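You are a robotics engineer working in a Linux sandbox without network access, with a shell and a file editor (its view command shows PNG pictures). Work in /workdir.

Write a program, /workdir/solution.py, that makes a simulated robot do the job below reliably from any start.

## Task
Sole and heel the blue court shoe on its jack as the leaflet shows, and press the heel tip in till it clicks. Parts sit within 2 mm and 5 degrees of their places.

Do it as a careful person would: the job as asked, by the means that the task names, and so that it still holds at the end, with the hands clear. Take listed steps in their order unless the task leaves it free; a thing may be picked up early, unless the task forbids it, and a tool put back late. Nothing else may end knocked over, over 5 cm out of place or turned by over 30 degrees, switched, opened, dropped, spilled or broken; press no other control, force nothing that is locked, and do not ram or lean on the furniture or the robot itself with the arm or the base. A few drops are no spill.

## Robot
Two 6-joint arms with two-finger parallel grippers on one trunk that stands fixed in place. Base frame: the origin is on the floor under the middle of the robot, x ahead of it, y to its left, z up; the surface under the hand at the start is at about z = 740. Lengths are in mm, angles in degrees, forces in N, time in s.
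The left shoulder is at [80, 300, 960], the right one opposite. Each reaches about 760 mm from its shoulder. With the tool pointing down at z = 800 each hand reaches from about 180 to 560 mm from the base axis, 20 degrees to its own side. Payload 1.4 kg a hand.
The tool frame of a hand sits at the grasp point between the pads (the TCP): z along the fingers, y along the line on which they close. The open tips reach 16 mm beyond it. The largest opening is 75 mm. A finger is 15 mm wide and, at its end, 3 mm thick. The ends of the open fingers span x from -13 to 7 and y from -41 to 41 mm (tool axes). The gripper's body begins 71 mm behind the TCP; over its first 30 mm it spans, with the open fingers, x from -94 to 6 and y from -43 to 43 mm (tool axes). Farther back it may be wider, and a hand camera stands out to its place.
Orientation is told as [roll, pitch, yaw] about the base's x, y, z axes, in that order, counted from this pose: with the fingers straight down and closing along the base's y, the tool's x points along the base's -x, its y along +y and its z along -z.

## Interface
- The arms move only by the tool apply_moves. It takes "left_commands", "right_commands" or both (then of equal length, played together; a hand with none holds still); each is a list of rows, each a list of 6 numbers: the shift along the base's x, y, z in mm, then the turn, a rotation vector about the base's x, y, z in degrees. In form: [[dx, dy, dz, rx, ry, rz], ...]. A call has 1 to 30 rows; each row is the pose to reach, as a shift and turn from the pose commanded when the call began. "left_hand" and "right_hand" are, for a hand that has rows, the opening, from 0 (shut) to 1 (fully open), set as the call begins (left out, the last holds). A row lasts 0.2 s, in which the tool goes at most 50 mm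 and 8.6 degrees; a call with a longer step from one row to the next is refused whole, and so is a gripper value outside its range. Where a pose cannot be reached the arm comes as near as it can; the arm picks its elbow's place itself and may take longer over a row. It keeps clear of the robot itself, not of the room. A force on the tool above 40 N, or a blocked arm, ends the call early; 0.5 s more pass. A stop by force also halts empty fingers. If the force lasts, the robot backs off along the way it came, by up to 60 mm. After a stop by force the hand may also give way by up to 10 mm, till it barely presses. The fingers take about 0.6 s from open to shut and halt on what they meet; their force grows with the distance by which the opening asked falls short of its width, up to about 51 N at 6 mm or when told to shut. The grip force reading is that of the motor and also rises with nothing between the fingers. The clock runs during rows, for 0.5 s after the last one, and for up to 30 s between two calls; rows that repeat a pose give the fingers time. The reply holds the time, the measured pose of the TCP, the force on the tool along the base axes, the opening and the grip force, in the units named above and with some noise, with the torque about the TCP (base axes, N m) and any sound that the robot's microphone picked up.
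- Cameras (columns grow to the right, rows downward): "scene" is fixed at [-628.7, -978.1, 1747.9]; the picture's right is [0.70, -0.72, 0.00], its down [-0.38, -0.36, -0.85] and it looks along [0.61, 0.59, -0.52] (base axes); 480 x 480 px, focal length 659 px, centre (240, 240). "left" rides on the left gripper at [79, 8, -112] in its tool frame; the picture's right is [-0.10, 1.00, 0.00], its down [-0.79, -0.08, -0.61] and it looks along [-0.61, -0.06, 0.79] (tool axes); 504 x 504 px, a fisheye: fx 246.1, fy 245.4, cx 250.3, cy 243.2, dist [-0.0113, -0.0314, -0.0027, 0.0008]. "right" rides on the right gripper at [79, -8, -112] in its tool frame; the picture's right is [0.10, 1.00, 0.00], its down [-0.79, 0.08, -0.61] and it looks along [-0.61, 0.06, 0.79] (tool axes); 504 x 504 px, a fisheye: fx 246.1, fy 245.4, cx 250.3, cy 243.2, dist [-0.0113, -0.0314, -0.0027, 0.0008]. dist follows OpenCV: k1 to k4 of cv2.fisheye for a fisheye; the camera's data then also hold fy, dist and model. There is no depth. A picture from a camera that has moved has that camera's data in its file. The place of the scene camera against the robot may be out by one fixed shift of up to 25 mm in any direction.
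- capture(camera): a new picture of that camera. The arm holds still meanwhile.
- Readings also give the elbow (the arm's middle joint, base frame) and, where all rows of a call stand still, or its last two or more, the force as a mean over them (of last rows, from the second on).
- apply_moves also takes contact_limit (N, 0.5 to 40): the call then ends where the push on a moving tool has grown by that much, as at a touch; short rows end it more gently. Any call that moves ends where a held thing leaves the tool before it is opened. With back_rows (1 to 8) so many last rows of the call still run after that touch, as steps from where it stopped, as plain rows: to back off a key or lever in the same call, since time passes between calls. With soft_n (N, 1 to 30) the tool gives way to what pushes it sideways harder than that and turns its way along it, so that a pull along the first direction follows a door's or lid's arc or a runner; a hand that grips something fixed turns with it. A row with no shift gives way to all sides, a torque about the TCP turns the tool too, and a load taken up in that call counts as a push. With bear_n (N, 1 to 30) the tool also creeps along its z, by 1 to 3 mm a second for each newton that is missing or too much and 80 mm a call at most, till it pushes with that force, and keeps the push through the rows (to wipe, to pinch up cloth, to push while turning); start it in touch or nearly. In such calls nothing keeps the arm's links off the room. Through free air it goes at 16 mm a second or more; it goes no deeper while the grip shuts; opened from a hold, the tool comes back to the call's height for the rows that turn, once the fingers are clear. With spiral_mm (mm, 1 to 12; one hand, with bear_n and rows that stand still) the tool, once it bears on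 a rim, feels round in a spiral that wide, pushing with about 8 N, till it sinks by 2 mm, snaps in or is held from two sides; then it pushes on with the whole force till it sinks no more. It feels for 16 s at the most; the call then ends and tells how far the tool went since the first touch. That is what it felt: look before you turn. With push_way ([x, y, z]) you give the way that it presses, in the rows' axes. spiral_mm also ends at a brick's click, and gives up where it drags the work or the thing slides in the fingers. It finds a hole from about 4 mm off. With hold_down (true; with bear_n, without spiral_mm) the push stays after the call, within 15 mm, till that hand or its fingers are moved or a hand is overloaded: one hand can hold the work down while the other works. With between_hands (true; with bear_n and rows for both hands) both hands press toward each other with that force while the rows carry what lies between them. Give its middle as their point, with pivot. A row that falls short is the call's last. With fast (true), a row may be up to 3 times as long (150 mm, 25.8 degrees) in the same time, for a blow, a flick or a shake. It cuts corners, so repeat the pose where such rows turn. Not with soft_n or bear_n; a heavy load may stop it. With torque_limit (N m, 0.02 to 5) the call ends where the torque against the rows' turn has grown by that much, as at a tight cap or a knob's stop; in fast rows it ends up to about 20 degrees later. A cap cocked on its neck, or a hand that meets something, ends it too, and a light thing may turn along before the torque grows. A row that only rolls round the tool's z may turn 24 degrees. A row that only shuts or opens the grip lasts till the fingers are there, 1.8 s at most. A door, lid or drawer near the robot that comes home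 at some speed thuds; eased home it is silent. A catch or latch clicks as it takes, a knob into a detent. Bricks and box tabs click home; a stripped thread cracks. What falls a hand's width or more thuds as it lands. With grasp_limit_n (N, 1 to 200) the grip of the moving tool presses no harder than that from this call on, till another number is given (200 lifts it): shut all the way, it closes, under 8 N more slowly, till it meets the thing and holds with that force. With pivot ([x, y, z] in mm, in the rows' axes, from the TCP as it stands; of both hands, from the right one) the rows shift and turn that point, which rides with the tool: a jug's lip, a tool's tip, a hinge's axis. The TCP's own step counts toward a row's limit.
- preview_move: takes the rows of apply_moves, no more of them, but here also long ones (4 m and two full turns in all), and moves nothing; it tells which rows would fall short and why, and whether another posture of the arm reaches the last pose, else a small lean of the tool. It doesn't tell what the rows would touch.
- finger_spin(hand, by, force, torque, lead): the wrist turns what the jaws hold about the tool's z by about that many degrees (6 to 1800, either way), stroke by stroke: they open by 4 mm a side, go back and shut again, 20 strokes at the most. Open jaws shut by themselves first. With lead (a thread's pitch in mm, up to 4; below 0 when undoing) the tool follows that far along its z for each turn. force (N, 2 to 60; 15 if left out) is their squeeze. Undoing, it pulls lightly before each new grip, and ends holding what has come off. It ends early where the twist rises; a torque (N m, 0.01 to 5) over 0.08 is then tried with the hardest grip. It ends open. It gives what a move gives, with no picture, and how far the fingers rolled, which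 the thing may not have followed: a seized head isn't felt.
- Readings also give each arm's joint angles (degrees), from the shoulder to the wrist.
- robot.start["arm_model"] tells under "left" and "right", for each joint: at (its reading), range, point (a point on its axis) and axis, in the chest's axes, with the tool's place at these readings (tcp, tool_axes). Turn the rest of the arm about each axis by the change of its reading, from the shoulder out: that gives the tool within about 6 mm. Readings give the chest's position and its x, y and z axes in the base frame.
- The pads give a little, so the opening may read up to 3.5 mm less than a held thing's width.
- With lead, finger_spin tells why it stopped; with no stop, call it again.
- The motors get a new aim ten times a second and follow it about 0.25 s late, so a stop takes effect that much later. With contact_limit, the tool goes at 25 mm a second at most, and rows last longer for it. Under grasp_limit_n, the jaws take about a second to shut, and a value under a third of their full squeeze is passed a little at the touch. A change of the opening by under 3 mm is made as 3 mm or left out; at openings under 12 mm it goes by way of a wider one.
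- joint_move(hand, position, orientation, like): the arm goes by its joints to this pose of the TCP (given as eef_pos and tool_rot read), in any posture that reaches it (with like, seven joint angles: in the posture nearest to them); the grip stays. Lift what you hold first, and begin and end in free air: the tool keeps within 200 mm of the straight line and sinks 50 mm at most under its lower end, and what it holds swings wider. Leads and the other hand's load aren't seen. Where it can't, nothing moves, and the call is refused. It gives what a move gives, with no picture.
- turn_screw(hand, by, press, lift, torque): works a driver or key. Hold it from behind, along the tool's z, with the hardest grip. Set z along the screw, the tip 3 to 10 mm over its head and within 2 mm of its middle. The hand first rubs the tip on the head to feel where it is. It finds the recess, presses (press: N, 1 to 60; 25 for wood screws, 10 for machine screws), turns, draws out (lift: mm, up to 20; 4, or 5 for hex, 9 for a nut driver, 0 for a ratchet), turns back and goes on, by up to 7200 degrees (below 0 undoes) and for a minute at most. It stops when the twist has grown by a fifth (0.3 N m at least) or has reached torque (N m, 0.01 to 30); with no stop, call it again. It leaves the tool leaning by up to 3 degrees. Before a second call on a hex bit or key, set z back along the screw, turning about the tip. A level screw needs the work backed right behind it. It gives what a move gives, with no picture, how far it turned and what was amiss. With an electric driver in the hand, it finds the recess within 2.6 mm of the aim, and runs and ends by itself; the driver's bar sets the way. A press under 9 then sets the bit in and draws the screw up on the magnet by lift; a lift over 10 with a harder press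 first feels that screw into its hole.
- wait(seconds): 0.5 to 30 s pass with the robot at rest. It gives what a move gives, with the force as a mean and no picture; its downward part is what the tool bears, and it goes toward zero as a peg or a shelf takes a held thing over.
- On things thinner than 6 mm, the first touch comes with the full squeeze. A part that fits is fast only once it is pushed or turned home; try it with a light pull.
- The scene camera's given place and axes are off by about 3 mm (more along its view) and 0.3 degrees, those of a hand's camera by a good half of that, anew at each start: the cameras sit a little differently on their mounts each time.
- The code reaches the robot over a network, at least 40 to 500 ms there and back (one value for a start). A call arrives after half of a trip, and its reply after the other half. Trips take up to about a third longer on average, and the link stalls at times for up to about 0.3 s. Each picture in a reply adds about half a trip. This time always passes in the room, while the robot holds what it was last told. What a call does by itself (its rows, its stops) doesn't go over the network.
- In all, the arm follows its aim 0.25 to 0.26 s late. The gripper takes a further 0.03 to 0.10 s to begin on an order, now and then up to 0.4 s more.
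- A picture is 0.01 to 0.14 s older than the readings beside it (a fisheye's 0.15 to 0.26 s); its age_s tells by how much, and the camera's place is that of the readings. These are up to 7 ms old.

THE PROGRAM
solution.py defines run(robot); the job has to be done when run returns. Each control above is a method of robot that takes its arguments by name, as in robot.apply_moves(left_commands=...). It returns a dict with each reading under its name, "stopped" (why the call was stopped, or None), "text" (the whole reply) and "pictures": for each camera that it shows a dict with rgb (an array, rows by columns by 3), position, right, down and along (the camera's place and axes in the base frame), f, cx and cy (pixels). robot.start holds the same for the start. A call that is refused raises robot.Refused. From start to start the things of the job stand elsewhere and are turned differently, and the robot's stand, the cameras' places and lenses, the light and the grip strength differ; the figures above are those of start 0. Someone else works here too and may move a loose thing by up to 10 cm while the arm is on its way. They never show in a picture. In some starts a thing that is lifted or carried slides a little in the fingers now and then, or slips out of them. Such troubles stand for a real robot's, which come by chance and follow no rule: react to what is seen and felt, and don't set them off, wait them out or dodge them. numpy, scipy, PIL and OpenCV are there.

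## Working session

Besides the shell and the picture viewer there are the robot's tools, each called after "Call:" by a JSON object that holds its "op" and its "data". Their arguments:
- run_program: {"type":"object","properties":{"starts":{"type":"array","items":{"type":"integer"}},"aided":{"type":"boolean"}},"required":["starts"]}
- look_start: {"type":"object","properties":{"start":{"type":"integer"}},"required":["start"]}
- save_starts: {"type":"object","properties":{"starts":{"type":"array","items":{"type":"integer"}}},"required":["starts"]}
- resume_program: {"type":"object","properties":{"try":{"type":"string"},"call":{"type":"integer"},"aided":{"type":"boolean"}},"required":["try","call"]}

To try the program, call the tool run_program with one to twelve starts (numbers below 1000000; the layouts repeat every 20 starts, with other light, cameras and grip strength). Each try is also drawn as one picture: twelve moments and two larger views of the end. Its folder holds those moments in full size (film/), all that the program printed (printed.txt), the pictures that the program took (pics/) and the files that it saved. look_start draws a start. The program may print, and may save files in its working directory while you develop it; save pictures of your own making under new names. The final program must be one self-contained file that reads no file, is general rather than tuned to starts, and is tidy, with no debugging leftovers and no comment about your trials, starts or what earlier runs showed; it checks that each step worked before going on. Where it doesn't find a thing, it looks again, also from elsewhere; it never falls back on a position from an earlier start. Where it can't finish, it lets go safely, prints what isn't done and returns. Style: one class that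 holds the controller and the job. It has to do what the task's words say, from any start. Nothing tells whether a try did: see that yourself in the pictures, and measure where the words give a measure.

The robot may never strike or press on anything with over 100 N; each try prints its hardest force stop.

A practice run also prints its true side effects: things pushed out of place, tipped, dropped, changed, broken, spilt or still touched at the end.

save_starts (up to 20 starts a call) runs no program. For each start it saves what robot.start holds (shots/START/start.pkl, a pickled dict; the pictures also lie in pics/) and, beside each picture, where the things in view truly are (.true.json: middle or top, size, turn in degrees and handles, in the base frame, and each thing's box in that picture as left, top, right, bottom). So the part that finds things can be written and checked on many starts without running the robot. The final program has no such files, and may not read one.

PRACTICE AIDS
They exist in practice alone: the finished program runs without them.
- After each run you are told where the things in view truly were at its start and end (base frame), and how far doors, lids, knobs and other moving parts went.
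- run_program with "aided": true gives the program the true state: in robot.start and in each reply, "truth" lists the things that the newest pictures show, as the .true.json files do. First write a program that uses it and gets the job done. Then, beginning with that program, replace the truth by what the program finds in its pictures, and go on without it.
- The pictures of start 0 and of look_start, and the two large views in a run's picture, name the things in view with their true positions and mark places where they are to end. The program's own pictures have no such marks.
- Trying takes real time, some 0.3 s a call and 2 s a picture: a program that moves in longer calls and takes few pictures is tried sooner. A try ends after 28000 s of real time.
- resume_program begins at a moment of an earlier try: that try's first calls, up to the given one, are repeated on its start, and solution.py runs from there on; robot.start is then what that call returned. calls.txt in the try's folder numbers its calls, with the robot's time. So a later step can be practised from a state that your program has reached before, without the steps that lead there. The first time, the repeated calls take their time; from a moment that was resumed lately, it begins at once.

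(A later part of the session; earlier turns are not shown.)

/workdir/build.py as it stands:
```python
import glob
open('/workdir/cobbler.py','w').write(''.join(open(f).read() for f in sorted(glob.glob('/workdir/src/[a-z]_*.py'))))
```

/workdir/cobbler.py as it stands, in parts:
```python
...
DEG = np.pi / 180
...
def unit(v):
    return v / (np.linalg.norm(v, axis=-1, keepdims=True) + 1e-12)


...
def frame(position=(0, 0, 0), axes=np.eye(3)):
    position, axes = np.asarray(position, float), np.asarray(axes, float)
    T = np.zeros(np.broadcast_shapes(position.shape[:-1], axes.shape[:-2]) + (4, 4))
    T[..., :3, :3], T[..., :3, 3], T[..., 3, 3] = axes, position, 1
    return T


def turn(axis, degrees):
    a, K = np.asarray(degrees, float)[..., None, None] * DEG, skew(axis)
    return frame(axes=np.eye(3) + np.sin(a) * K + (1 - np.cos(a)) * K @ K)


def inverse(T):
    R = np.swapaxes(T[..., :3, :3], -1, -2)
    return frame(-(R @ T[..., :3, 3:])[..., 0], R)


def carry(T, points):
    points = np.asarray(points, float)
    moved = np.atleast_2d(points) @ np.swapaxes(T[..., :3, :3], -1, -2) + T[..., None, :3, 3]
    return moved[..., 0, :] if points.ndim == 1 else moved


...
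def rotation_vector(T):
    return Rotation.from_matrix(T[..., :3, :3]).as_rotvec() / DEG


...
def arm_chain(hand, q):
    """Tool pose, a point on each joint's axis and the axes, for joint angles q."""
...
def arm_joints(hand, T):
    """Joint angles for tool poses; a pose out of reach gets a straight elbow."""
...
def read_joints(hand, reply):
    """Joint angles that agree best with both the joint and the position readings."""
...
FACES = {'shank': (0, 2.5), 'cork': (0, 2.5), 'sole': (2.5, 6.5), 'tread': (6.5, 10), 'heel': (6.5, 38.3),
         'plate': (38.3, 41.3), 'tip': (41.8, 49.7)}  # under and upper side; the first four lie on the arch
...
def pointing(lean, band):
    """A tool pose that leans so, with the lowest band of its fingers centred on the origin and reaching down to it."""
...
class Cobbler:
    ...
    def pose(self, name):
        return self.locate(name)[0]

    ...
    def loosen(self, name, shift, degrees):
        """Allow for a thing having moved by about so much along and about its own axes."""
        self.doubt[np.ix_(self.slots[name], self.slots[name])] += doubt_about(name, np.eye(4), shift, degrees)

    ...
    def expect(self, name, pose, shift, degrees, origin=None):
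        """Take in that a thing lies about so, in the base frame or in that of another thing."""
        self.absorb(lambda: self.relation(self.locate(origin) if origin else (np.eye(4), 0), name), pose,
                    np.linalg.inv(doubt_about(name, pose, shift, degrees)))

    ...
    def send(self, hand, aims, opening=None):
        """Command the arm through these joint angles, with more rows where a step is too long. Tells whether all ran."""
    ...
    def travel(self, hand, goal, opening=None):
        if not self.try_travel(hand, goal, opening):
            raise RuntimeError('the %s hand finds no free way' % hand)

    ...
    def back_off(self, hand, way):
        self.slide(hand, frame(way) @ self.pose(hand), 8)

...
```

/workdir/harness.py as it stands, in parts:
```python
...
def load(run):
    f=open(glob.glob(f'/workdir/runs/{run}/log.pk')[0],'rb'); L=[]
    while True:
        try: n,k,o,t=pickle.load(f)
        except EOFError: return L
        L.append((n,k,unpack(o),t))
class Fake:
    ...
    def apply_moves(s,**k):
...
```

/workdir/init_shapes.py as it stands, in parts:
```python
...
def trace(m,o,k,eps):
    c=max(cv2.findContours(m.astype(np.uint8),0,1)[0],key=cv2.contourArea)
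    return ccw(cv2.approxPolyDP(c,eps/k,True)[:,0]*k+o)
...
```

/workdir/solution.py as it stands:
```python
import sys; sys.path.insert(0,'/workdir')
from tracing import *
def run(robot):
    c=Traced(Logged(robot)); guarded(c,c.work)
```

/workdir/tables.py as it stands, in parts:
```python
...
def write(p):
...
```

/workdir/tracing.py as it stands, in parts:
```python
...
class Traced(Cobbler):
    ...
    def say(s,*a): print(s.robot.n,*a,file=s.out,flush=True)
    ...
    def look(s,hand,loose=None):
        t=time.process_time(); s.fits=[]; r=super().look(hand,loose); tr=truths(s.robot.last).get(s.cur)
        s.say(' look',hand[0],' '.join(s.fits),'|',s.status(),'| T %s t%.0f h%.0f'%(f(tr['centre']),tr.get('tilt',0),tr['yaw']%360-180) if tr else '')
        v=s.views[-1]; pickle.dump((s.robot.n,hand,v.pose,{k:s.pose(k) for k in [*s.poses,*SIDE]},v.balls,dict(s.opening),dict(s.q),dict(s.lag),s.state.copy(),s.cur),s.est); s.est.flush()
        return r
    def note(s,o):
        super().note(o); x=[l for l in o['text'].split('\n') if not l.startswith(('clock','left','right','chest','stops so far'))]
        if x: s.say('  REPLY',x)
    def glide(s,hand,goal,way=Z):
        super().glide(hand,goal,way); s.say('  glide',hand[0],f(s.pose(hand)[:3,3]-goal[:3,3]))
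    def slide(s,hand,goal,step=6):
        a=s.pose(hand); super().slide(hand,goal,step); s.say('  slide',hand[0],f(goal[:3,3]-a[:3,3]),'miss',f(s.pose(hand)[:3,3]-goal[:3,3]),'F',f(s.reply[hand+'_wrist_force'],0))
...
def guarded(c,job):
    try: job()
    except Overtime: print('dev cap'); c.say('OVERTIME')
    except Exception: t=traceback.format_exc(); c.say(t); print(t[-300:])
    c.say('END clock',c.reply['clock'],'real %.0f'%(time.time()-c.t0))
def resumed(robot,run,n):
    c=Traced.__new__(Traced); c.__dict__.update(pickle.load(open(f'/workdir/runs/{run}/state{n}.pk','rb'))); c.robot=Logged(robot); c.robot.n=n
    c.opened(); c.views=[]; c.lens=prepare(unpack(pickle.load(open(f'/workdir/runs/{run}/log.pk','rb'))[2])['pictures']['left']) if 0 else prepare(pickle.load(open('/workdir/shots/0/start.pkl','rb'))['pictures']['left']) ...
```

```bash
cd /workdir && awk '/MOUNT tip/{p=1} p' runs/015_start4/trace.txt | grep -E "ADVANCE|PRESS|push|FIT|PICK|MISHAP|RELEASE|SET_DOWN" | cut -c1-150 | head -70; ls runs/015_start4 | tr '\n' ' '; head -5 runs/015_start4/calls.txt; wc -l runs/015_start4/calls.txt
```

```text
413 ADVANCE tip
413 PICK tip right way [0.00 0.00 -1.00] close [0.00 1.00 0.00] at [-8 0 47] width 35.0
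426 ADVANCE tip
426 FIT tip holder
451 RELEASE tip
455 ADVANCE tip
456 PICK tip left way [0.64 0.00 -0.77] close [0.00 1.00 0.00] at [-5 0 50] width 35.0
458 MISHAP the tip is not seen where it was
478 ADVANCE tip
479 PICK tip left way [-0.38 -0.00 0.92] close [0.00 1.00 0.00] at [-9 0 42] width 35.0
491 ADVANCE tip
493 PICK tip right way [0.00 1.00 0.00] close [-1.00 0.00 0.00] at [-1 11 50] width 34.9
513 ADVANCE tip
516 RELEASE tip
518 MISHAP the tip had to be laid aside
525 ADVANCE tip
525 PICK tip right way [0.00 0.46 -0.89] close [-1.00 0.00 0.00] at [-1 2 50] width 34.9
537 ADVANCE tip
537 FIT tip holder
566 RELEASE tip
570 ADVANCE tip
571 PICK tip left way [0.64 0.00 -0.77] close [0.00 1.00 0.00] at [-5 0 50] width 35.0
585 ADVANCE tip
585 FIT tip shoe
616 PRESS left
617    push [610.1 74.4 910.3] F [0 -1 6] 33.5
618    push [609.9 74.6 908.2] F [1 0 9] 33.5
619    push [611.3 74.5 910.2] F [-1 -0 2] 33.5
620    push [611.5 75.3 909.8] F [-1 0 0] 33.5
620 RELEASE tip
624 ADVANCE tip
624 PRESS_TIP
633 PRESS left
634    push [619.7 76.4 913.0] F [-1 0 5] 0.0
635    push [622.7 74.4 916.4] F [0 0 0] 0.0
636    push [621.7 76.3 914.7] F [-1 -0 0] 0.0
639 ADVANCE tip
639 PRESS_TIP
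647 PRESS left
648    push [620.2 75.7 913.1] F [-2 0 5] 0.0
649    push [621.2 75.8 911.1] F [0 -0 9] 0.0
650    push [629.2 73.5 917.1] F [0 0 -0] 0.0
651    push [626.3 75.2 914.2] F [0 -1 0] 0.0
654 ADVANCE tip
654 PRESS_TIP
662 PRESS left
663    push [617.0 77.1 912.8] F [1 -0 6] 0.0
664    push [615.4 77.7 911.6] F [1 0 12] 0.0
665    push [619.2 75.4 915.5] F [-0 0 -0] 0.0
666    push [618.3 76.5 914.7] F [0 -1 0] 0.0
669 ADVANCE tip
669 PRESS_TIP
677 PRESS left
678    push [619.6 77.4 913.2] F [-1 1 7] 0.0
679    push [617.8 77.9 911.9] F [-0 -0 11] 0.0
680    push [621.3 76.1 915.7] F [1 -0 0] 0.0
681    push [620.0 76.5 914.8] F [-0 -0 -1] 0.0
684 ADVANCE tip
684 PRESS_TIP
692 PRESS left
693    push [618.8 79.2 913.2] F [-2 1 6] 0.0
694    push [617.8 78.5 911.7] F [0 -0 10] 0.0
695    push [621.5 76.0 915.9] F [0 -1 1] 0.0
696    push [620.2 77.2 914.5] F [-1 0 0] 0.0
699 ADVANCE tip
699 PRESS_TIP
707 PRESS left
708    push [618.8 77.9 913.3] F [-0 -0 5] 0.0
709    push [618.1 78.3 911.6] F [0 -1 11] 0.0
710    push [621.1 75.2 915.4] F [-0 -1 0] 0.0
calls.txt est.pk film film.png log.pk pics printed.txt solution.py state119.pk state152.pk state165.pk state187.pk state200.pk state273.pk state288.pk state310.pk state32.pk state323.pk state332.pk state345.pk state369.pk state383.pk state405.pk state413.pk state426.pk state44.pk state455.pk state478.pk state491.pk state513.pk state525.pk state537.pk state570.pk state585.pk state624.pk state639.pk state654.pk state669.pk state684.pk state699.pk state75.pk trace.txt 1 3.0 s apply_moves
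2 3.0 s capture
3 6.5 s apply_moves
4 6.7 s capture
5 12.0 s apply_moves
715 runs/015_start4/calls.txt
```

```bash
cd /workdir && awk '/MOUNT tip/{p=1} p' runs/015_start17/trace.txt | grep -E "ADVANCE|PRESS|push|FIT|PICK|MISHAP|RELEASE|SET_DOWN" | cut -c1-150 | head -50; grep -n "snap" runs/015_start0/trace.txt | cut -c1-200 | head
```

```text
324 ADVANCE tip
324 PICK tip right way [-0.71 0.00 -0.71] close [-0.00 -1.00 0.00] at [-9 0 51] width 35.0
336 ADVANCE tip
336 FIT tip holder
383 RELEASE tip
387 ADVANCE tip
388 PICK tip left way [0.54 0.00 -0.84] close [0.00 1.00 0.00] at [-5 0 50] width 35.0
391 MISHAP the tip is not seen where it was
411 ADVANCE tip
411 PICK tip right way [0.09 0.00 1.00] close [0.00 -1.00 0.00] at [-7 -0 44] width 35.0
423 ADVANCE tip
426 PICK tip left way [-0.00 -0.57 -0.82] close [1.00 -0.00 0.00] at [-1 -2 50] width 34.9
444 ADVANCE tip
445 FIT tip holder
749 MISHAP the tip does not go on
757 ADVANCE tip
758 FIT tip shoe
1061 MISHAP the tip does not go on
1068 ADVANCE tip
1069 FIT tip shoe
1372 MISHAP the tip does not go on
1379 ADVANCE tip
1380 FIT tip shoe
1683 MISHAP the tip does not go on
1690 ADVANCE tip
1691 FIT tip shoe
1994 MISHAP the tip does not go on
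2001 ADVANCE tip
2002 FIT tip shoe
2305 MISHAP the tip does not go on
2312 ADVANCE tip
2313 FIT tip shoe
2616 MISHAP the tip does not go on
2623 ADVANCE tip
2624 FIT tip shoe
2927 MISHAP the tip does not go on
2934 ADVANCE tip
2935 FIT tip shoe
3238 MISHAP the tip does not go on
3245 ADVANCE tip
3246 FIT tip shoe
3549 MISHAP the tip does not go on
3556 ADVANCE tip
3557 FIT tip shoe
3860 MISHAP the tip does not go on
3862 RELEASE tip
618:478   REPLY None ['heard: snap', 'stops so far: 1']
```

```bash
cd /workdir && cat > /tmp/p1.py <<'E'
import sys; sys.path.insert(0,'/workdir')
from harness import *
import cobbler as c, re, pickle
def light(run,upto):
    f=open(f'/workdir/runs/{run}/log.pk','rb'); L=[]
    while len(L)<upto:
        try: n,k,o,t=pickle.load(f)
        except EOFError: break
        o.pop('pictures',None); L.append((n,k,o))
    return L
for run in ('015_start0','015_start4'):
    L=light(run,720); push={int(l.split()[0]) for l in open(f'runs/{run}/trace.txt') if ' push ' in l}
    cmd={h:c.arm_chain(h,c.read_joints(h,L[0][2]))[0] for h in c.SIDE}
    for i,(n,k,o) in enumerate(L):
        if n!='apply_moves': continue
        for h in c.SIDE:
            if h+'_commands' in k:
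                r=np.array(k[h+'_commands'])[-1]; T=cmd[h]
                T=c.frame(T[:3,3]+r[:3],c.Rotation.from_rotvec(r[3:],degrees=True).as_matrix()@T[:3,:3]); cmd[h]=T
                q=c.read_joints(h,o); M=c.arm_chain(h,q)[0]
                if i in push and i<670:
                    if o['stopped']: q=qprev; M=c.arm_chain(h,q)[0]
                    print(run,i,h[0],'BLOCKED' if o['stopped'] else '       ','dq',np.round((c.arm_joints(h,T)-q)/c.DEG,1),'dp %.0f'%np.linalg.norm(T[:3,3]-M[:3,3]),'dr %.1f'%np.linalg.norm(c.rotation_vector(T@c.inverse(M))),'F',np.round(o[h+'_wrist_force']), (o['stopped'] or '')[:16] if isinstance(o['stopped'],str) else o['stopped'])
                qprev=c.read_joints(h,o)
                if o['stopped']: cmd[h]=c.arm_chain(h,qprev)[0]
E
OMP_NUM_THREADS=1 python3 /tmp/p1.py
```

```text
015_start0 380 l         dq [ 0.   2.2  1.6  4.3  1.6 -0.1] dp 46 dr 8.2 F [-1. -0.  7.] None
015_start0 381 l         dq [ 0.   3.6  2.7  6.9  2.5 -0. ] dp 76 dr 13.4 F [-1.  1.  8.] None
015_start0 382 l         dq [0.  4.8 3.9 9.6 3.6 0.1] dp 104 dr 18.7 F [ 0. -0. 13.] None
015_start0 383 l BLOCKED dq [ 0.   6.4  4.9 12.7  4.9  0.1] dp 134 dr 24.5 F [-1. -0.  2.] stopped in row 3
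015_start0 384 l         dq [-0.   0.   0.  -0.1 -0.1  0. ] dp 0 dr 0.1 F [-1.  0.  1.] None
015_start0 475 r         dq [-0.1  2.   1.4  1.5 -0.6  0.2] dp 29 dr 4.9 F [0. 1. 6.] None
015_start0 476 r         dq [-0.1  3.4  2.1  2.7 -0.9  0.4] dp 48 dr 8.2 F [-2. -1.  9.] None
015_start0 477 r         dq [-0.1  4.3  3.7  3.2 -1.2  0.4] dp 66 dr 11.2 F [-4. -0. 12.] None
015_start0 478 r         dq [-0.1  5.3  4.3  4.6 -1.4  0.3] dp 80 dr 14.1 F [ 0.  1. 16.] None
015_start0 479 r         dq [-0.1  7.1  4.2  6.2 -1.7  0.3] dp 97 dr 17.5 F [-1.  0. 20.] None
015_start0 480 r         dq [-0.3  8.   5.6  6.5 -2.2  0.4] dp 113 dr 20.2 F [-2. -0. 22.] None
015_start0 481 r         dq [-0.3  9.1  6.1  7.9 -2.5  0.3] dp 126 dr 23.2 F [-0.  1. 26.] None
015_start0 482 r BLOCKED dq [-0.3 10.6  6.9  9.  -2.7  0.3] dp 144 dr 26.6 F [1. 1. 5.] stopped in row 3
015_start0 483 r         dq [-0.  0.  0. -0.  0.  0.] dp 0 dr 0.0 F [-1. -1.  3.] None
015_start0 497 r         dq [-0.1  2.   1.4  1.6 -0.3  0.1] dp 30 dr 5.1 F [-2. -1.  8.] None
015_start0 498 r         dq [-0.2  3.   2.9  2.4 -0.4  0.1] dp 50 dr 8.3 F [ 1.  1. 13.] None
015_start0 499 r         dq [-0.2  4.7  3.3  4.  -0.6  0.1] dp 69 dr 11.9 F [-1. -0. 16.] None
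015_start0 500 r         dq [-0.3  6.1  4.   5.1 -0.8  0.1] dp 87 dr 15.2 F [-1. -1. 20.] None
015_start0 501 r         dq [-0.3  7.4  4.8  6.  -1.   0.1] dp 103 dr 18.2 F [-2. -1. 23.] None
015_start0 502 r         dq [-0.3  8.1  6.   6.9 -1.2  0.2] dp 117 dr 21.0 F [ 0.  0. 26.] None
015_start0 503 r BLOCKED dq [-0.3  9.5  6.8  8.2 -1.3  0.2] dp 136 dr 24.6 F [0. 0. 3.] stopped in row 3
015_start0 504 r         dq [ 0.   0.1 -0.   0.   0.1 -0.1] dp 0 dr 0.2 F [-1. -0.  3.] None
015_start0 516 r         dq [-0.2  2.1  1.3  1.6 -0.3  0.2] dp 29 dr 5.0 F [ 0. -0.  8.] None
015_start0 517 r         dq [-0.2  3.   3.   2.1 -0.1  0.1] dp 49 dr 8.1 F [-0.  0. 12.] None
015_start0 518 r         dq [-0.2  4.5  3.6  3.5 -0.2  0.1] dp 68 dr 11.6 F [ 0.  0. 16.] None
015_start0 519 r         dq [-0.3  6.   4.   4.8 -0.1  0.1] dp 85 dr 14.8 F [ 0.  1. 20.] None
015_start0 520 r         dq [-0.2  7.4  4.7  5.8 -0.   0.2] dp 102 dr 17.9 F [-1. -1. 25.] None
015_start0 521 r         dq [-0.4  8.1  6.   6.7 -0.   0.2] dp 116 dr 20.7 F [-2. -1. 27.] None
015_start0 522 r BLOCKED dq [-0.4  9.5  6.8  7.9  0.2  0.1] dp 134 dr 24.3 F [ 0. -0.  5.] stopped in row 3
015_start0 523 r         dq [-0.   0.   0.1 -0.1 -0.1 -0. ] dp 0 dr 0.1 F [-1. -1.  3.] None
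015_start0 535 r         dq [ 0.4  2.4  0.8  2.5 -0.2  0.1] dp 32 dr 5.6 F [-2. -1.  8.] None
015_start0 536 r         dq [ 0.3  3.7  1.8  3.7 -0.6  0.1] dp 52 dr 9.2 F [-2. -2. 11.] None
015_start0 537 r         dq [ 0.4  4.8  3.2  4.5 -0.8  0.1] dp 72 dr 12.6 F [-2. -2. 15.] None
015_start0 538 r         dq [ 0.4  6.3  3.9  5.9 -1.2  0.1] dp 91 dr 16.1 F [-2. -0. 20.] None
015_start0 539 r         dq [ 0.4  7.3  5.1  6.7 -1.6  0.1] dp 108 dr 19.2 F [-3. -2. 24.] None
015_start0 540 r         dq [ 0.4  8.2  6.1  8.  -2.1  0.2] dp 123 dr 22.2 F [-1. -0. 27.] None
015_start0 541 r BLOCKED dq [ 0.4  9.6  7.   9.4 -2.5  0.2] dp 143 dr 26.1 F [-1.  0.  5.] stopped in row 3
015_start0 542 r         dq [-0.   0.1 -0.   0.   0.  -0. ] dp 0 dr 0.1 F [-1. -1.  3.] None
015_start0 554 r         dq [-0.4  2.7 -0.   2.7 -0.5  0.2] dp 29 dr 5.4 F [-1. -0.  7.] None
015_start0 555 r         dq [-0.5  4.2  0.6  4.  -0.6  0.1] dp 48 dr 8.8 F [ 0.  0. 13.] None
015_start0 556 r         dq [-0.6  5.3  1.9  4.7 -0.7  0.1] dp 67 dr 12.0 F [-2. -2. 15.] None
015_start0 557 r         dq [-0.6  6.5  3.1  5.6 -0.5  0.2] dp 86 dr 15.2 F [-2. -1. 20.] None
015_start0 558 r         dq [-0.5  7.9  3.7  6.4 -0.3  0.3] dp 101 dr 18.1 F [-1. -0. 24.] None
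015_start0 559 r         dq [-0.6  8.2  5.7  6.7 -0.2  0.2] dp 115 dr 20.5 F [-3. -1. 27.] None
015_start0 560 r BLOCKED dq [-0.6  9.6  6.5  7.9 -0.   0.2] dp 133 dr 24.1 F [1. 1. 5.] stopped in row 3
015_start0 561 r         dq [-0.   0.1 -0.   0.  -0.1  0. ] dp 1 dr 0.1 F [ 1. -1.  2.] None
015_start0 573 r         dq [ 0.1  2.1  1.4  2.3 -0.1  0.2] dp 34 dr 5.8 F [ 0. -1.  6.] None
015_start0 574 r         dq [ 0.1  3.2  2.8  3.5 -0.3  0.3] dp 55 dr 9.5 F [-1.  0. 13.] None
015_start0 575 r         dq [ 0.1  4.5  3.9  4.9 -0.5  0.3] dp 77 dr 13.3 F [-1. -1. 18.] None
015_start0 576 r         dq [ 0.1  5.5  5.5  5.6 -0.7  0.3] dp 97 dr 16.6 F [-2. -1. 20.] None
015_start0 577 r         dq [ 0.1  6.7  6.4  7.  -0.9  0.4] dp 114 dr 20.0 F [-2. -1. 24.] None
015_start0 578 r         dq [ 0.1  7.9  6.8  9.  -1.   0.4] dp 130 dr 23.7 F [-2. -1. 27.] None
015_start0 579 r BLOCKED dq [ 0.1  9.3  7.8 10.7 -1.2  0.4] dp 151 dr 27.8 F [-0. -1.  5.] stopped in row 3
015_start0 580 r         dq [ 0.   0.   0.  -0.   0.1  0. ] dp 1 dr 0.1 F [-0. -1.  2.] None
015_start0 592 r         dq [ 0.1  2.   1.3  1.7 -0.3  0.1] dp 29 dr 5.0 F [-0. -1.  8.] None
015_start0 593 r         dq [ 0.1  3.5  2.1  2.9 -0.6  0.3] dp 49 dr 8.4 F [-0. -0. 12.] None
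015_start0 594 r         dq [ 0.2  4.9  2.8  4.1 -0.7  0.4] dp 68 dr 11.8 F [-1.  1. 16.] None
015_start0 595 r         dq [ 0.1  6.1  4.   4.8 -1.   0.5] dp 86 dr 14.9 F [-1. -1. 19.] None
015_start0 596 r         dq [ 0.1  7.   5.5  5.2 -1.1  0.5] dp 102 dr 17.7 F [-2. -1. 24.] None
015_start0 597 r         dq [ 0.1  7.8  6.5  6.2 -1.3  0.5] dp 116 dr 20.5 F [-2. -1. 26.] None
015_start0 598 r BLOCKED dq [ 0.1  9.2  7.4  7.5 -1.5  0.5] dp 134 dr 24.1 F [1. 1. 5.] stopped in row 3
015_start0 599 r         dq [ 0.   0.1 -0.   0.   0.  -0. ] dp 1 dr 0.1 F [0. 0. 3.] None
015_start0 611 r         dq [ 0.2  2.   1.5  1.9 -0.4  0.2] dp 32 dr 5.4 F [-1. -1.  7.] None
015_start0 612 r         dq [ 0.2  3.6  1.8  3.9 -0.9  0.2] dp 53 dr 9.3 F [ 1.  0. 12.] None
015_start0 613 r         dq [ 0.2  4.7  3.3  4.7 -1.3  0.3] dp 73 dr 12.7 F [-0. -0. 16.] None
015_start0 614 r         dq [ 0.2  6.1  4.3  5.8 -1.8  0.3] dp 92 dr 16.2 F [-1. -0. 20.] None
015_start0 615 r         dq [ 0.1  6.8  6.1  6.2 -2.3  0.3] dp 110 dr 19.2 F [-2. -2. 24.] None
015_start0 616 r         dq [ 0.1  8.1  6.1  8.4 -2.8  0.5] dp 125 dr 22.6 F [-0.  0. 28.] None
015_start0 617 r BLOCKED dq [ 0.1  9.5  7.   9.9 -3.3  0.5] dp 144 dr 26.5 F [-0. -0.  4.] stopped in row 3
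015_start0 618 r         dq [ 0.   0.  -0.   0.   0.1  0. ] dp 0 dr 0.1 F [-1. -0.  4.] None
015_start0 630 r         dq [-0.1  2.3  0.8  2.  -0.4  0.2] dp 30 dr 5.2 F [2. 0. 9.] None
015_start0 631 r         dq [-0.1  3.6  1.8  3.1 -0.7  0.2] dp 49 dr 8.5 F [-2. -0. 10.] None
015_start0 632 r         dq [-0.1  4.8  3.   4.  -0.7  0.3] dp 68 dr 11.8 F [-3. -1. 15.] None
015_start0 633 r         dq [-0.1  6.1  4.   5.  -0.9  0.4] dp 87 dr 15.1 F [-2. -0. 20.] None
015_start0 634 r         dq [-0.1  7.1  5.2  5.5 -1.   0.4] dp 103 dr 17.8 F [-1. -1. 25.] None
015_start0 635 r         dq [-0.1  8.2  5.6  7.1 -1.1  0.4] dp 116 dr 20.9 F [ 0.  0. 28.] None
015_start0 636 r BLOCKED dq [-0.1  9.7  6.5  8.3 -1.2  0.4] dp 135 dr 24.5 F [ 0. -0.  4.] stopped in row 3
015_start0 637 r         dq [ 0.   0.   0.1 -0.1  0.1  0. ] dp 0 dr 0.1 F [0. 0. 3.] None
015_start0 649 r         dq [-0.3  2.2  1.   1.9 -0.4  0.1] dp 29 dr 5.1 F [ 1. -0.  9.] None
015_start0 650 r         dq [-0.4  3.7  1.7  3.2 -0.3  0.1] dp 49 dr 8.6 F [ 1. -0. 12.] None
015_start0 651 r         dq [-0.3  5.3  2.   4.8 -0.2  0.2] dp 68 dr 12.1 F [-0. -0. 16.] None
015_start0 652 r         dq [-0.4  6.2  3.8  5.1 -0.2  0.2] dp 87 dr 15.1 F [-1. -1. 20.] None
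015_start0 653 r         dq [-0.4  7.5  4.6  6.  -0.2  0.2] dp 103 dr 18.1 F [-2. -0. 23.] None
015_start0 654 r         dq [-0.4  8.3  5.6  7.1 -0.1  0.1] dp 117 dr 20.9 F [-2. -1. 26.] None
015_start0 655 r BLOCKED dq [-0.4  9.7  6.4  8.3  0.   0.1] dp 135 dr 24.5 F [-1. -1.  5.] stopped in row 3
015_start0 656 r         dq [-0.   0.   0.  -0.1 -0.1 -0. ] dp 0 dr 0.1 F [-2. -1.  3.] None
015_start4 617 l         dq [ 0.2  2.4  1.1  4.2  0.9 -0.1] dp 44 dr 7.7 F [ 0. -1.  6.] None
015_start4 618 l         dq [ 0.1  3.9  1.9  6.9  1.3 -0.1] dp 73 dr 12.8 F [1. 0. 9.] None
015_start4 619 l BLOCKED dq [ 0.1  5.6  3.   9.5  1.8 -0. ] dp 103 dr 18.2 F [-1. -0.  2.] stopped in row 3
015_start4 620 l         dq [ 0.  0.  0. -0.  0. -0.] dp 0 dr 0.0 F [-1.  0.  0.] None
015_start4 634 l         dq [ 0.   2.4  1.5  4.7  0.1 -0.2] dp 52 dr 8.7 F [-1.  0.  5.] None
015_start4 635 l BLOCKED dq [ 0.   4.1  2.6  7.9  0.  -0.2] dp 86 dr 14.7 F [0. 0. 0.] stopped in row 3
015_start4 636 l         dq [-0.   0.  -0.  -0.4  0.  -0. ] dp 2 dr 0.4 F [-1. -0.  0.] None
015_start4 648 l         dq [ 0.1  2.3  1.8  3.9  0.3 -0. ] dp 49 dr 8.0 F [-2.  0.  5.] None
015_start4 649 l         dq [ 0.1  3.9  2.3  7.8  0.2 -0.1] dp 81 dr 14.0 F [ 0. -0.  9.] None
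015_start4 650 l BLOCKED dq [ 0.1  5.6  3.4 10.8  0.2 -0. ] dp 114 dr 19.8 F [ 0.  0. -0.] stopped in row 3
015_start4 651 l         dq [ 0.   0.  -0.  -0.9 -0.   0. ] dp 4 dr 0.9 F [ 0. -1.  0.] None
015_start4 663 l         dq [ 0.   2.4  1.7  3.9 -0.1 -0.1] dp 48 dr 7.9 F [ 1. -0.  6.] None
015_start4 664 l         dq [ 0.   3.7  3.4  5.7 -0.1 -0.1] dp 79 dr 12.8 F [ 1.  0. 12.] None
015_start4 665 l BLOCKED dq [ 0.   5.4  4.5  8.6 -0.1 -0. ] dp 111 dr 18.5 F [-0.  0. -0.] stopped in row 3
015_start4 666 l         dq [-0.   0.   0.  -0.3  0.  -0. ] dp 1 dr 0.3 F [ 0. -1.  0.] None
```

```bash
cd /workdir && cat > exp_press.py <<'E'
import sys; sys.path.insert(0,'/workdir')
from tracing import *
def stand(c,hand,lean,x=-5):
    top=frame([x,0,FACES['tip'][1]])
    poses=np.array([top@turn(Z,a)@pointing(lean,.5) for a in range(-60,61,5)])
    q=arm_joints(hand,c.pose('tip')@poses); k=np.abs(q[:,4]).argmin(); push=poses[k]
    c.say('STAND lean',lean,'q',f(q[k]/DEG,0))
    c.travel(hand,frame(30*Z)@c.pose('tip')@push,0)
    for lift in (12,4):
        c.look(hand); c.glide(hand,frame(lift*Z)@c.pose('tip')@push)
    c.slide(hand,frame(-3*Z)@c.pose('tip')@push,3)
def bear(c,hand,n,way,rows=15,**k):
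    r=c.robot.apply_moves(**{hand+'_commands':[[0]*6]*rows},bear_n=n,push_way=list(map(float,way)),**k)
    c.note(r); c.say('BEAR',n,f(way,2),k,f(c.pose(hand)[:3,3]),'F',f(r[hand+'_wrist_force'],0),'q',f(c.q[hand]/DEG),r['stopped'],r['clock']); c.say(r['text'])
    return r
def run(robot):
    c=resumed(robot,'015_start4',624); c.cur='tip'
    def job():
        hand='left'
        c.expect('tip',frame(6*Z),[.3,.3,1],[1,1,5],'shoe')
        stand(c,hand,38)
        for k in range(3):
            r=bear(c,hand,22,-Z)
            if r['stopped']: break
        r=bear(c,hand,1,-Z)
        c.look('left')
    guarded(c,job)
E
cp exp_press.py solution.py; python3 build.py; python3 - <<'E'
import sys; sys.path.insert(0,'/workdir')
from tracing import *
s=pickle.load(open('/workdir/runs/015_start4/state624.pk','rb')); print(s.keys(), s['state'].shape, s['holder_of'])
E
sed -n 620,626p runs/015_start4/calls.txt; grep -E "^62[0-5] " runs/015_start4/trace.txt | cut -c1-200
```

```text
dict_keys(['reply', 'random', 'q', 'aim', 'lag', 'bias', 'trust', 'opening', 'fixtures', 'poses', 'holder_of', 'homes', 'done', 'width', 'clicked', 'slots', 'state', 'doubt', 't0', 'cur', 'tr', 'fits', 'grip', 'pressing']) (126,) {}
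620 854.3 s apply_moves
621 855.5 s apply_moves
622 857.2 s apply_moves
623 857.3 s capture
624 857.6 s capture
625 861.0 s apply_moves
626 862.5 s apply_moves
620   REPLY None ['stops so far: 1']
620    push [611.5 75.3 909.8] F [-1 0 0] 33.5
620 RELEASE tip
621   REPLY None ['stops so far: 1']
621  fingers l 44.5 -> 44.7 0.0
622   REPLY None ['stops so far: 1']
622   slide l [0.0 0.0 35.0] miss [-1.8 1.6 -5.2] F [2 -1 1]
623  look l tip 0.82/65 | at [625 75 894] t2 h1 off [1.0 -0.5 4.8 0.9 -0.4 5.3] r[-0.3 -1.8 0.4] | T [616.0 70.0 889.0] t2 h0
624  look r sho 0.54/125 pla! 0.39/58 tip 0.72/47 | at [626 76 895] t1 h-0 off [0.9 0.4 5.3 0.9 0.2 5.1] r[-0.1 1.0 -0.7] | T [616.0 70.0 889.0] t2 h0
624 ADVANCE tip
624 PRESS_TIP
625   REPLY None ['stops so far: 1']
625  travel r [340 -300 970] miss [2 -1 4] 0.0s
```

Call:
{"op": "resume_program", "data": {"try": "015_start4", "call": 624, "aided": true}}

```text
start 4: the program ran to its end; ended at 877 s after 10 calls; force stops 0; side effects: bo sole is still touched; bo tip is still touched; picture: runs/016_start4/film.png
truly, at the start (base frame, mm): steel shank middle [542.0, 294.0, 779.0], turned -179.0 degrees; leather sole middle [504.0, 215.0, 782.0], turned -179.0 degrees; cork filler middle [454.0, -49.0, 759.0], turned -179.0 degrees; rubber tread middle [584.0, -47.0, 760.0], turned -179.0 degrees; block heel middle [399.0, -215.0, 756.0], turned -2.0 degrees; heel plate middle [523.0, -136.0, 759.0], turned -179.0 degrees; heel tip middle [557.0, -231.0, 748.0], turned -108.0 degrees; black strap end middle [424.0, -314.0, 746.0], turned -90.0 degrees; white strap end middle [447.0, -254.0, 746.0], turned -90.0 degrees; sole rest middle [504.0, 240.0, 770.0], turned -179.0 degrees; black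 strap middle [535.0, -314.0, 743.0]; white strap middle [535.0, -255.0, 744.0]; cork sandal sole middle [535.0, -419.0, 760.0], turned 0.0 degrees; tagged party shoe middle [490.0, 500.0, 760.0], turned -2.0 degrees; white strap end middle [623.0, -254.0, 746.0], turned -89.0 degrees; unsoled court shoe middle [525.0, 71.0, 830.0], turned -180.0 degrees
truly, at the end (base frame, mm): steel shank middle [565.0, 68.0, 864.0], turned 179.0 degrees; leather sole middle [526.0, 70.0, 869.0], turned 179.0 degrees; rubber tread middle [452.0, 72.0, 892.0], turned 180.0 degrees; block heel middle [616.0, 69.0, 867.0], turned 179.0 degrees; heel plate middle [616.0, 68.0, 884.0], turned 180.0 degrees; heel tip middle [618.0, 68.0, 891.0], turned 165.0 degrees; leaflet middle [746.0, 70.0, 873.0], turned -90.0 degrees; unsoled court shoe middle [525.0, 71.0, 830.0], turned 179.0 degrees; parts board middle [523.0, -88.0, 752.0], turned -89.0 degrees; sole rest middle [504.0, 240.0, 770.0], turned -179.0 degrees; white strap middle [535.0, -255.0, 744.0]; black strap middle [535.0, -314.0, 743.0]; black strap end middle [424.0, -314.0, 746.0], turned -90.0 degrees; cork sandal sole middle [535.0, -419.0, 760.0], turned 0.0 degrees
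truly, parts that move: pink shoe box right inner wall turns from 90 (shut) to 0 (open) degrees: 0 at the start, 0 to 0 on the way, 0 at the end; pink shoe box right wall top turns from 90 (shut) to 0 (open) degrees: 0 at the start, 0 to 0 on the way, 0 at the end; pink shoe box right outer wall turns from 90 (shut) to 0 (open) degrees: 0 at the start, 0 to 0 on the way, 0 at the end
```

```bash
cd /workdir; cat runs/016_start4/trace.txt | cut -c1-400
```

```text
624 STAND lean 38 q [-22 55 45 43 -1 -2]
625  travel l [616 77 945] miss [-3 -1 1] 0.0s
626  look l tip 0.61/68 | at [624 75 895] t1 h-1 off [0.1 -0.2 5.4 0.1 -0.4 5.4] r[-0.1 0.2 -1.0] | T [616.0 70.0 889.0] t2 h0
627   glide l [-3.4 1.6 -9.2]
628  look l tip 0.72/59 | at [624 75 895] t1 h-1 off [0.2 -0.2 5.4 0.2 -0.5 5.5] r[-0.2 -0.2 -0.9] | T [616.0 70.0 889.0] t2 h0
629   glide l [-1.8 0.8 -0.6]
630   slide l [1.8 -0.8 -6.4] miss [-0.3 -0.2 3.0] F [-1 0 2]
631 BEAR 22 [-0.00 -0.00 -1.00] {} [647.3 62.8 897.1] F [0 -0 7] q [-21.8 52.8 58.6 20.8 0.9 -4.2] None 869.6
631 clock: 869.6
left_eef_pos: [641.6, 60.7, 892.8]
left_tool_rot: [-5.6, -47.6, -15.5]
left_wrist_force: [0.0, -0.3, 7.2]
left_mean force: [1.94, -0.96, 6.24]
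left_ft_torque: [0.06, 0.02, 0.02]
left_opening: 0.0
left_finger_force: 40.3
left_joint angles: [21.8, 52.7, 0.0, 58.6, 20.9, 89.1, 4.2]
left_elbow: [273.9, 213.9, 1119.9]
right_eef_pos: [553.4, -14.5, 924.0]
right_tool_rot: [17.8, -62.3, 35.1]
right_wrist_force: [0.0, 0.6, -1.5]
right_mean force: [-0.01, -0.05, -0.04]
right_ft_torque: [0.03, 0.0, 0.0]
right_opening: 74.9
right_finger_force: 0.2
right_joint angles: [22.4, 33.7, 0.0, 94.8, -8.1, 61.1, -6.7]
right_elbow: [214.0, -236.1, 1180.0]
left joints allow a turn about the tool's z of: [120.0, -110.0]
chest position: [-0.2, 0.0, 959.9]
chest axes: [[1.0, 0.0, 0.0002], [0.0, 1.0, 0.0], [-0.0002, 0.0, 1.0]]
stops so far: 1
632   REPLY ['stopped in row 15 (left hand): the arm was blocked (hand on something outside); the commanded pose is now the measured one']
632 BEAR 22 [-0.00 -0.00 -1.00] {} [680.3 49.4 881.3] F [1 0 3] q [-21.9 56.8 61.4 3.8 0.8 -4.0] stopped in row 15 (left hand): the arm was blocked (hand on something outside); the commanded pose is now the measured one 873.7
632 clock: 873.7
left_eef_pos: [675.8, 46.7, 877.2]
left_tool_rot: [-7.2, -57.7, -14.3]
left_wrist_force: [0.8, 0.4, 2.7]
left_mean force: [-0.87, 0.19, 11.19]
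left_ft_torque: [0.04, 0.02, -0.01]
left_opening: 0.0
left_finger_force: 40.5
left_joint angles: [21.9, 56.8, 0.0, 61.4, 3.8, 89.2, 4.0]
left_elbow: [284.1, 210.0, 1104.0]
right_eef_pos: [553.6, -14.8, 924.0]
right_tool_rot: [17.8, -62.3, 35.1]
right_wrist_force: [-0.9, 0.1, -0.9]
right_mean force: [0.01, -0.02, 0.05]
right_ft_torque: [0.01, 0.01, -0.01]
right_opening: 74.9
right_finger_force: 0.2
right_joint angles: [22.4, 33.7, 0.0, 94.8, -8.1, 61.0, -6.7]
right_elbow: [214.0, -237.1, 1180.1]
left joints allow a turn about the tool's z of: [120.0, -110.0]
chest position: [-0.1, 0.0, 959.9]
chest axes: [[1.0, 0.0, 0.0], [0.0, 1.0, 0.0], [0.0, 0.0, 1.0]]
stops so far: 2
stopped in row 15 (left hand): the arm was blocked (hand on something outside); the commanded pose is now the measured one
633 BEAR 1 [-0.00 -0.00 -1.00] {} [681.8 48.8 880.1] F [1 -0 2] q [-21.9 56.9 62.1 2.1 0.8 -4.0] None 877.2
633 clock: 877.2
left_eef_pos: [677.3, 46.1, 875.9]
left_tool_rot: [-7.4, -58.6, -14.2]
left_wrist_force: [0.9, -0.2, 2.5]
left_mean force: [-0.08, 0.16, 2.11]
left_ft_torque: [0.07, 0.14, -0.04]
left_opening: 0.0
left_finger_force: 40.0
left_joint angles: [21.9, 56.9, 0.0, 62.1, 2.1, 89.2, 4.0]
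left_elbow: [284.1, 210.0, 1104.0]
right_eef_pos: [553.6, -14.8, 924.0]
right_tool_rot: [17.8, -62.3, 35.1]
right_wrist_force: [-0.4, 0.1, -0.5]
right_mean force: [-0.2, -0.19, -0.11]
right_ft_torque: [0.0, 0.01, -0.03]
right_opening: 74.9
right_finger_force: 0.1
right_joint angles: [22.4, 33.7, 0.0, 94.8, -8.1, 61.0, -6.7]
right_elbow: [214.0, -237.1, 1180.1]
left joints allow a turn about the tool's z of: [120.0, -110.0]
chest position: [-0.1, 0.0, 959.9]
chest axes: [[1.0, 0.0, 0.0], [0.0, 1.0, 0.0], [0.0, 0.0, 1.0]]
stops so far: 2
634  look l sho! 0.40/24 tip! 0.30/15 | at [624 75 895] t1 h-1 off [0.2 -0.2 5.4 0.2 -0.5 5.5] r[-0.2 -0.2 -0.9] | T [618.0 68.0 891.0] t11 h-15
634 END clock 877.2 real 83
```

```bash
cd /workdir && python3 - <<'E'
s=open('exp_press.py').read()
s=s[:s.index('def run')]+'''
def push(c,hand,phi,forces):
    q=c.q[hand]; T,points,axes=arm_chain(hand,q); tip=carry(T,16*Z)
    out=unit((tip-points[4])*[1,1,0]); give=np.cross(axes,tip-points)@(-Z+np.tan(phi*DEG)*out)/STIFFNESS
    for force in forces:
        ok=c.send(hand,[q+give*force]*3)
        c.say('push',force,f(c.pose(hand)[:3,3]),'F',f(c.reply[hand+'_wrist_force'],0),'dq',f((q+give*force-c.q[hand])/DEG),c.reply['stopped'])
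        if not ok or 'snap' in c.reply['text']: break
    c.send(hand,np.linspace(c.aim[hand],c.q[hand],5)[1:])
def run(robot):
    c=resumed(robot,'015_start4',624); c.cur='tip'
    def job():
        hand='left'
        c.expect('tip',frame(6*Z),[.3,.3,1],[1,1,5],'shoe')
        stand(c,hand,36)
        push(c,hand,15,range(6,35,3))
        c.back_off(hand,30*Z); c.loosen('tip',[.3,.3,3],1.5)
        c.look('left'); c.look('right')
        for phi in (20,25,30):
            stand(c,hand,36)
            push(c,hand,phi,range(10,35,4))
            c.back_off(hand,30*Z)
            c.look('left')
    guarded(c,job)
'''
open('exp_press.py','w').write(s)
E
cp exp_press.py solution.py
```

```text
(no output)
```

Call:
{"op": "resume_program", "data": {"try": "015_start4", "call": 624, "aided": true}}

```text
start 4: the program ran to its end; ended at 930 s after 56 calls; force stops 0; side effects: none; picture: runs/017_start4/film.png
truly, at the start (base frame, mm): steel shank middle [542.0, 294.0, 779.0], turned -179.0 degrees; leather sole middle [504.0, 215.0, 782.0], turned -179.0 degrees; cork filler middle [454.0, -49.0, 759.0], turned -179.0 degrees; rubber tread middle [584.0, -47.0, 760.0], turned -179.0 degrees; block heel middle [399.0, -215.0, 756.0], turned -2.0 degrees; heel plate middle [523.0, -136.0, 759.0], turned -179.0 degrees; heel tip middle [557.0, -231.0, 748.0], turned -108.0 degrees; black strap end middle [424.0, -314.0, 746.0], turned -90.0 degrees; white strap end middle [447.0, -254.0, 746.0], turned -90.0 degrees; sole rest middle [504.0, 240.0, 770.0], turned -179.0 degrees; black strap middle [535.0, -314.0, 743.0]; white strap middle [535.0, -255.0, 744.0]; cork sandal sole middle [535.0, -419.0, 760.0], turned 0.0 degrees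; tagged party shoe middle [490.0, 500.0, 760.0], turned -2.0 degrees; white strap end middle [623.0, -254.0, 746.0], turned -89.0 degrees; unsoled court shoe middle [525.0, 71.0, 830.0], turned -180.0 degrees
truly, at the end (base frame, mm): leather sole middle [525.0, 69.0, 869.0], turned 179.0 degrees; rubber tread middle [452.0, 72.0, 893.0], turned 179.0 degrees; block heel middle [616.0, 67.0, 867.0], turned 179.0 degrees; heel plate middle [616.0, 67.0, 885.0], turned 179.0 degrees; heel tip middle [616.0, 67.0, 890.0], turned 161.0 degrees; unsoled court shoe middle [525.0, 71.0, 830.0], turned 179.0 degrees; leaflet middle [746.0, 70.0, 873.0], turned -90.0 degrees; parts board middle [523.0, -88.0, 752.0], turned -89.0 degrees; sole rest middle [504.0, 240.0, 770.0], turned -179.0 degrees; white strap middle [535.0, -255.0, 744.0]; white strap end middle [623.0, -254.0, 746.0], turned -89.0 degrees; black strap middle [535.0, -314.0, 743.0]; black strap end middle [646.0, -314.0, 746.0], turned -90.0 degrees; black strap end middle [424.0, -314.0, 746.0], turned -90.0 degrees; cork sandal sole middle [535.0, -419.0, 760.0], turned 0.0 degrees
```

```bash
cd /workdir; grep -v "stops so far: [0-9]*'\]$" runs/017_start4/trace.txt | cut -c1-200; grep heard runs/017_start4/trace.txt
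```

```text
624 STAND lean 36 q [-22 59 36 50 -1 -2]
625  travel l [616 77 945] miss [-22 9 -41] 0.0s
626  look l tip 0.64/36 | at [625 75 895] t1 h-1 off [0.2 0.2 5.5 0.2 -0.2 5.3] r[0.2 0.6 -1.4] | T [614.0 71.0 889.0] t16 h-8
627   glide l [-10.9 4.3 -9.6]
628  look l tip! 0.31/56 | at [625 75 895] t1 h-1 off [0.2 0.2 5.5 0.2 -0.2 5.3] r[0.2 0.6 -1.4] | T [618.0 69.0 890.0] t7 h-9
629   glide l [2.2 -1.1 6.0]
630   slide l [-2.2 1.1 -13.0] miss [4.6 -2.6 4.2] F [2 -2 2]
631 push 6 [620.9 73.8 915.7] F [0 -1 6] dq [0.1 2.7 0.4 2.4 0.0 -0.1] None
632 push 9 [622.8 72.1 914.1] F [0 -0 9] dq [0.1 3.6 1.1 3.9 0.1 -0.2] None
633 push 12 [632.6 69.2 910.6] F [2 -1 9] dq [0.0 3.6 2.5 7.0 0.1 -0.1] None
634   REPLY ['stopped in row 3 (left hand): the arm was blocked (hand on something outside); the commanded pose is now the measured one']
634 push 15 [644.2 63.3 910.8] F [1 -0 0] dq [0.0 4.3 2.9 11.8 -0.1 0.1] stopped in row 3 (left hand): the arm was blocked (hand on something outside); the commanded pose is now the measured one
636   REPLY ['stopped in row 6 (left hand): the arm was blocked (hand on something outside); the commanded pose is now the measured one']
636   slide l [0.0 0.0 30.0] miss [2.9 -3.3 -30.5] F [2 -1 0]
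637  look l sol! 0.33/103 hee! 0.17/102 tip 0.63/76 pla! 0.34/24 | at [624 75 890] t2 h-4 off [0.2 0.3 0.6 0.1 -1.0 0.7] r[-1.6 -0.1 -4.6] | T [617.0 71.0 890.0] t2 h-16
638  look r sho 0.56/110 tip! 0.40/45 | at [624 75 890] t2 h-4 off [0.2 0.3 0.6 0.1 -1.0 0.7] r[-1.6 -0.1 -4.6] | T [617.0 71.0 890.0] t2 h-16
638 STAND lean 36 q [-22 56 43 45 0 -3]
639  travel l [616 78 941] miss [-4 6 -6] 0.4s
640  look l tip 0.50/68 | at [624 75 889] t2 h-4 off [0.2 0.3 0.1 0.1 -0.9 0.2] r[-1.9 -0.2 -4.4] | T [616.0 72.0 890.0] t5 h-16
641   glide l [-6.4 2.2 -6.4]
642  look l tip 0.57/60 | at [624 76 889] t2 h-4 off [0.2 0.4 0.1 0.1 -0.8 0.2] r[-1.9 -0.1 -4.3] | T [615.0 70.0 890.0] t6 h-17
643   glide l [-2.8 0.5 2.5]
644   slide l [2.8 -0.5 -9.5] miss [0.4 -0.0 9.7] F [-6 1 4]
645 push 10 [611.0 77.8 912.2] F [-5 2 9] dq [-0.0 3.9 1.9 0.6 -0.2 -0.1] None
646 push 14 [610.1 77.4 910.7] F [-3 2 14] dq [-0.0 5.6 2.3 1.4 -0.1 -0.1] None
647 push 18 [609.8 77.8 909.3] F [-7 3 18] dq [-0.1 6.7 3.8 1.5 -0.2 -0.2] None
648 push 22 [609.5 77.5 907.9] F [-9 3 21] dq [-0.1 8.4 4.3 2.4 -0.2 -0.1] None
649 push 26 [608.2 77.9 903.5] F [-7 3 25] dq [-0.1 9.8 4.5 3.2 -0.1 -0.1] None
650   REPLY ['stopped in row 3 (left hand): the arm was blocked (hand on something outside); the commanded pose is now the measured one']
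650 push 30 [612.6 75.8 915.0] F [-5 1 3] dq [-0.3 12.2 5.7 4.7 -0.5 -0.0] stopped in row 3 (left hand): the arm was blocked (hand on something outside); the commanded pose is now the measured one
652   slide l [0.0 0.0 30.0] miss [-4.3 2.0 -17.3] F [-0 0 1]
653  look l hee! 0.40/81 tip! 0.34/67 | at [624 75 889] t2 h-4 off [0.2 0.4 0.1 0.1 -0.8 0.2] r[-1.9 -0.1 -4.4] | T [616.0 67.0 889.0] t2 h-17
653 STAND lean 36 q [-21 56 43 44 0 -3]
654  travel l [616 78 940] miss [-6 -0 -12] 0.0s
655  look l hee! 0.44/81 tip! 0.39/67 | at [624 75 889] t2 h-4 off [0.2 0.4 0.1 0.1 -0.8 0.2] r[-1.8 -0.1 -4.4] | T [616.0 67.0 889.0] t2 h-17
656   glide l [-4.7 1.6 -7.1]
657  look l sol! 0.45/147 tip! 0.42/60 | at [624 75 889] t2 h-4 off [0.2 0.4 0.1 0.1 -0.8 0.2] r[-1.9 -0.1 -4.4] | T [616.0 67.0 889.0] t3 h-17
658   glide l [-3.9 1.5 0.7]
659   slide l [3.9 -1.5 -7.7] miss [-3.4 0.8 8.3] F [-1 1 6]
660 push 10 [609.2 77.6 911.7] F [-5 3 12] dq [0.1 3.1 3.0 -1.4 0.4 -0.1] None
661 push 14 [609.6 78.8 909.6] F [-6 4 17] dq [-0.0 4.6 3.6 -1.2 0.6 -0.1] None
662 push 18 [609.9 79.3 908.3] F [-8 4 21] dq [-0.1 5.7 4.9 -1.6 0.5 -0.4] None
663 push 22 [609.6 79.1 907.0] F [-10 5 24] dq [-0.2 6.9 6.3 -2.0 0.7 -0.4] None
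664   REPLY ['stopped in row 3 (left hand): the arm was blocked (hand on something outside); the commanded pose is now the measured one']
664 push 26 [610.9 79.9 914.7] F [-1 -1 1] dq [-0.4 8.9 7.7 -2.5 0.7 -0.4] stopped in row 3 (left hand): the arm was blocked (hand on something outside); the commanded pose is now the measured one
666   slide l [0.0 0.0 30.0] miss [-8.1 3.4 -28.2] F [1 -0 -0]
667  look l sol! 0.50/162 hee! 0.45/80 tip! 0.39/57 | at [624 75 889] t2 h-4 off [0.2 0.4 0.1 0.1 -0.8 0.2] r[-1.9 -0.1 -4.3] | T [616.0 68.0 889.0] t2 h-18
667 STAND lean 36 q [-21 56 43 44 0 -3]
668  travel l [616 78 940] miss [-4 -0 -22] 0.0s
669  look l hee! 0.37/85 tip! 0.32/54 | at [624 75 889] t2 h-4 off [0.2 0.4 0.1 0.1 -0.8 0.2] r[-1.8 -0.1 -4.3] | T [616.0 68.0 889.0] t2 h-18
670   glide l [-1.5 -0.4 -7.3]
671  look l sol! 0.44/138 hee! 0.50/86 tip! 0.40/62 | at [624 75 889] t2 h-4 off [0.2 0.4 0.1 0.1 -0.8 0.2] r[-1.8 -0.1 -4.3] | T [616.0 67.0 889.0] t1 h-18
672   glide l [-0.7 -0.1 1.0]
673   slide l [0.7 0.1 -8.0] miss [0.6 -1.3 8.2] F [2 -0 7]
674 push 10 [635.6 68.2 910.8] F [-1 -0 7] dq [-0.0 1.8 2.5 4.2 0.3 -0.2] None
675 push 14 [639.9 66.2 906.0] F [0 1 11] dq [-0.1 2.9 2.8 5.6 0.2 -0.2] None
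676 push 18 [645.7 63.0 898.2] F [1 -0 9] dq [-0.2 3.2 3.5 7.3 0.2 -0.2] None
677   REPLY ['stopped in row 3 (left hand): the arm was blocked (hand on something outside); the commanded pose is now the measured one']
677 push 22 [656.4 58.4 896.0] F [1 1 0] dq [-0.3 3.5 4.8 10.0 0.3 -0.2] stopped in row 3 (left hand): the arm was blocked (hand on something outside); the commanded pose is now the measured one
679   slide l [0.0 0.0 30.0] miss [-5.2 1.7 -8.0] F [0 -2 1]
680  look l sol! 0.49/99 tip! 0.42/74 | at [624 75 890] t2 h-4 off [0.2 0.4 0.1 0.1 -0.9 0.2] r[-1.9 -0.1 -4.3] | T [616.0 67.0 890.0] t4 h-19
680 END clock 930.3 real 699
```

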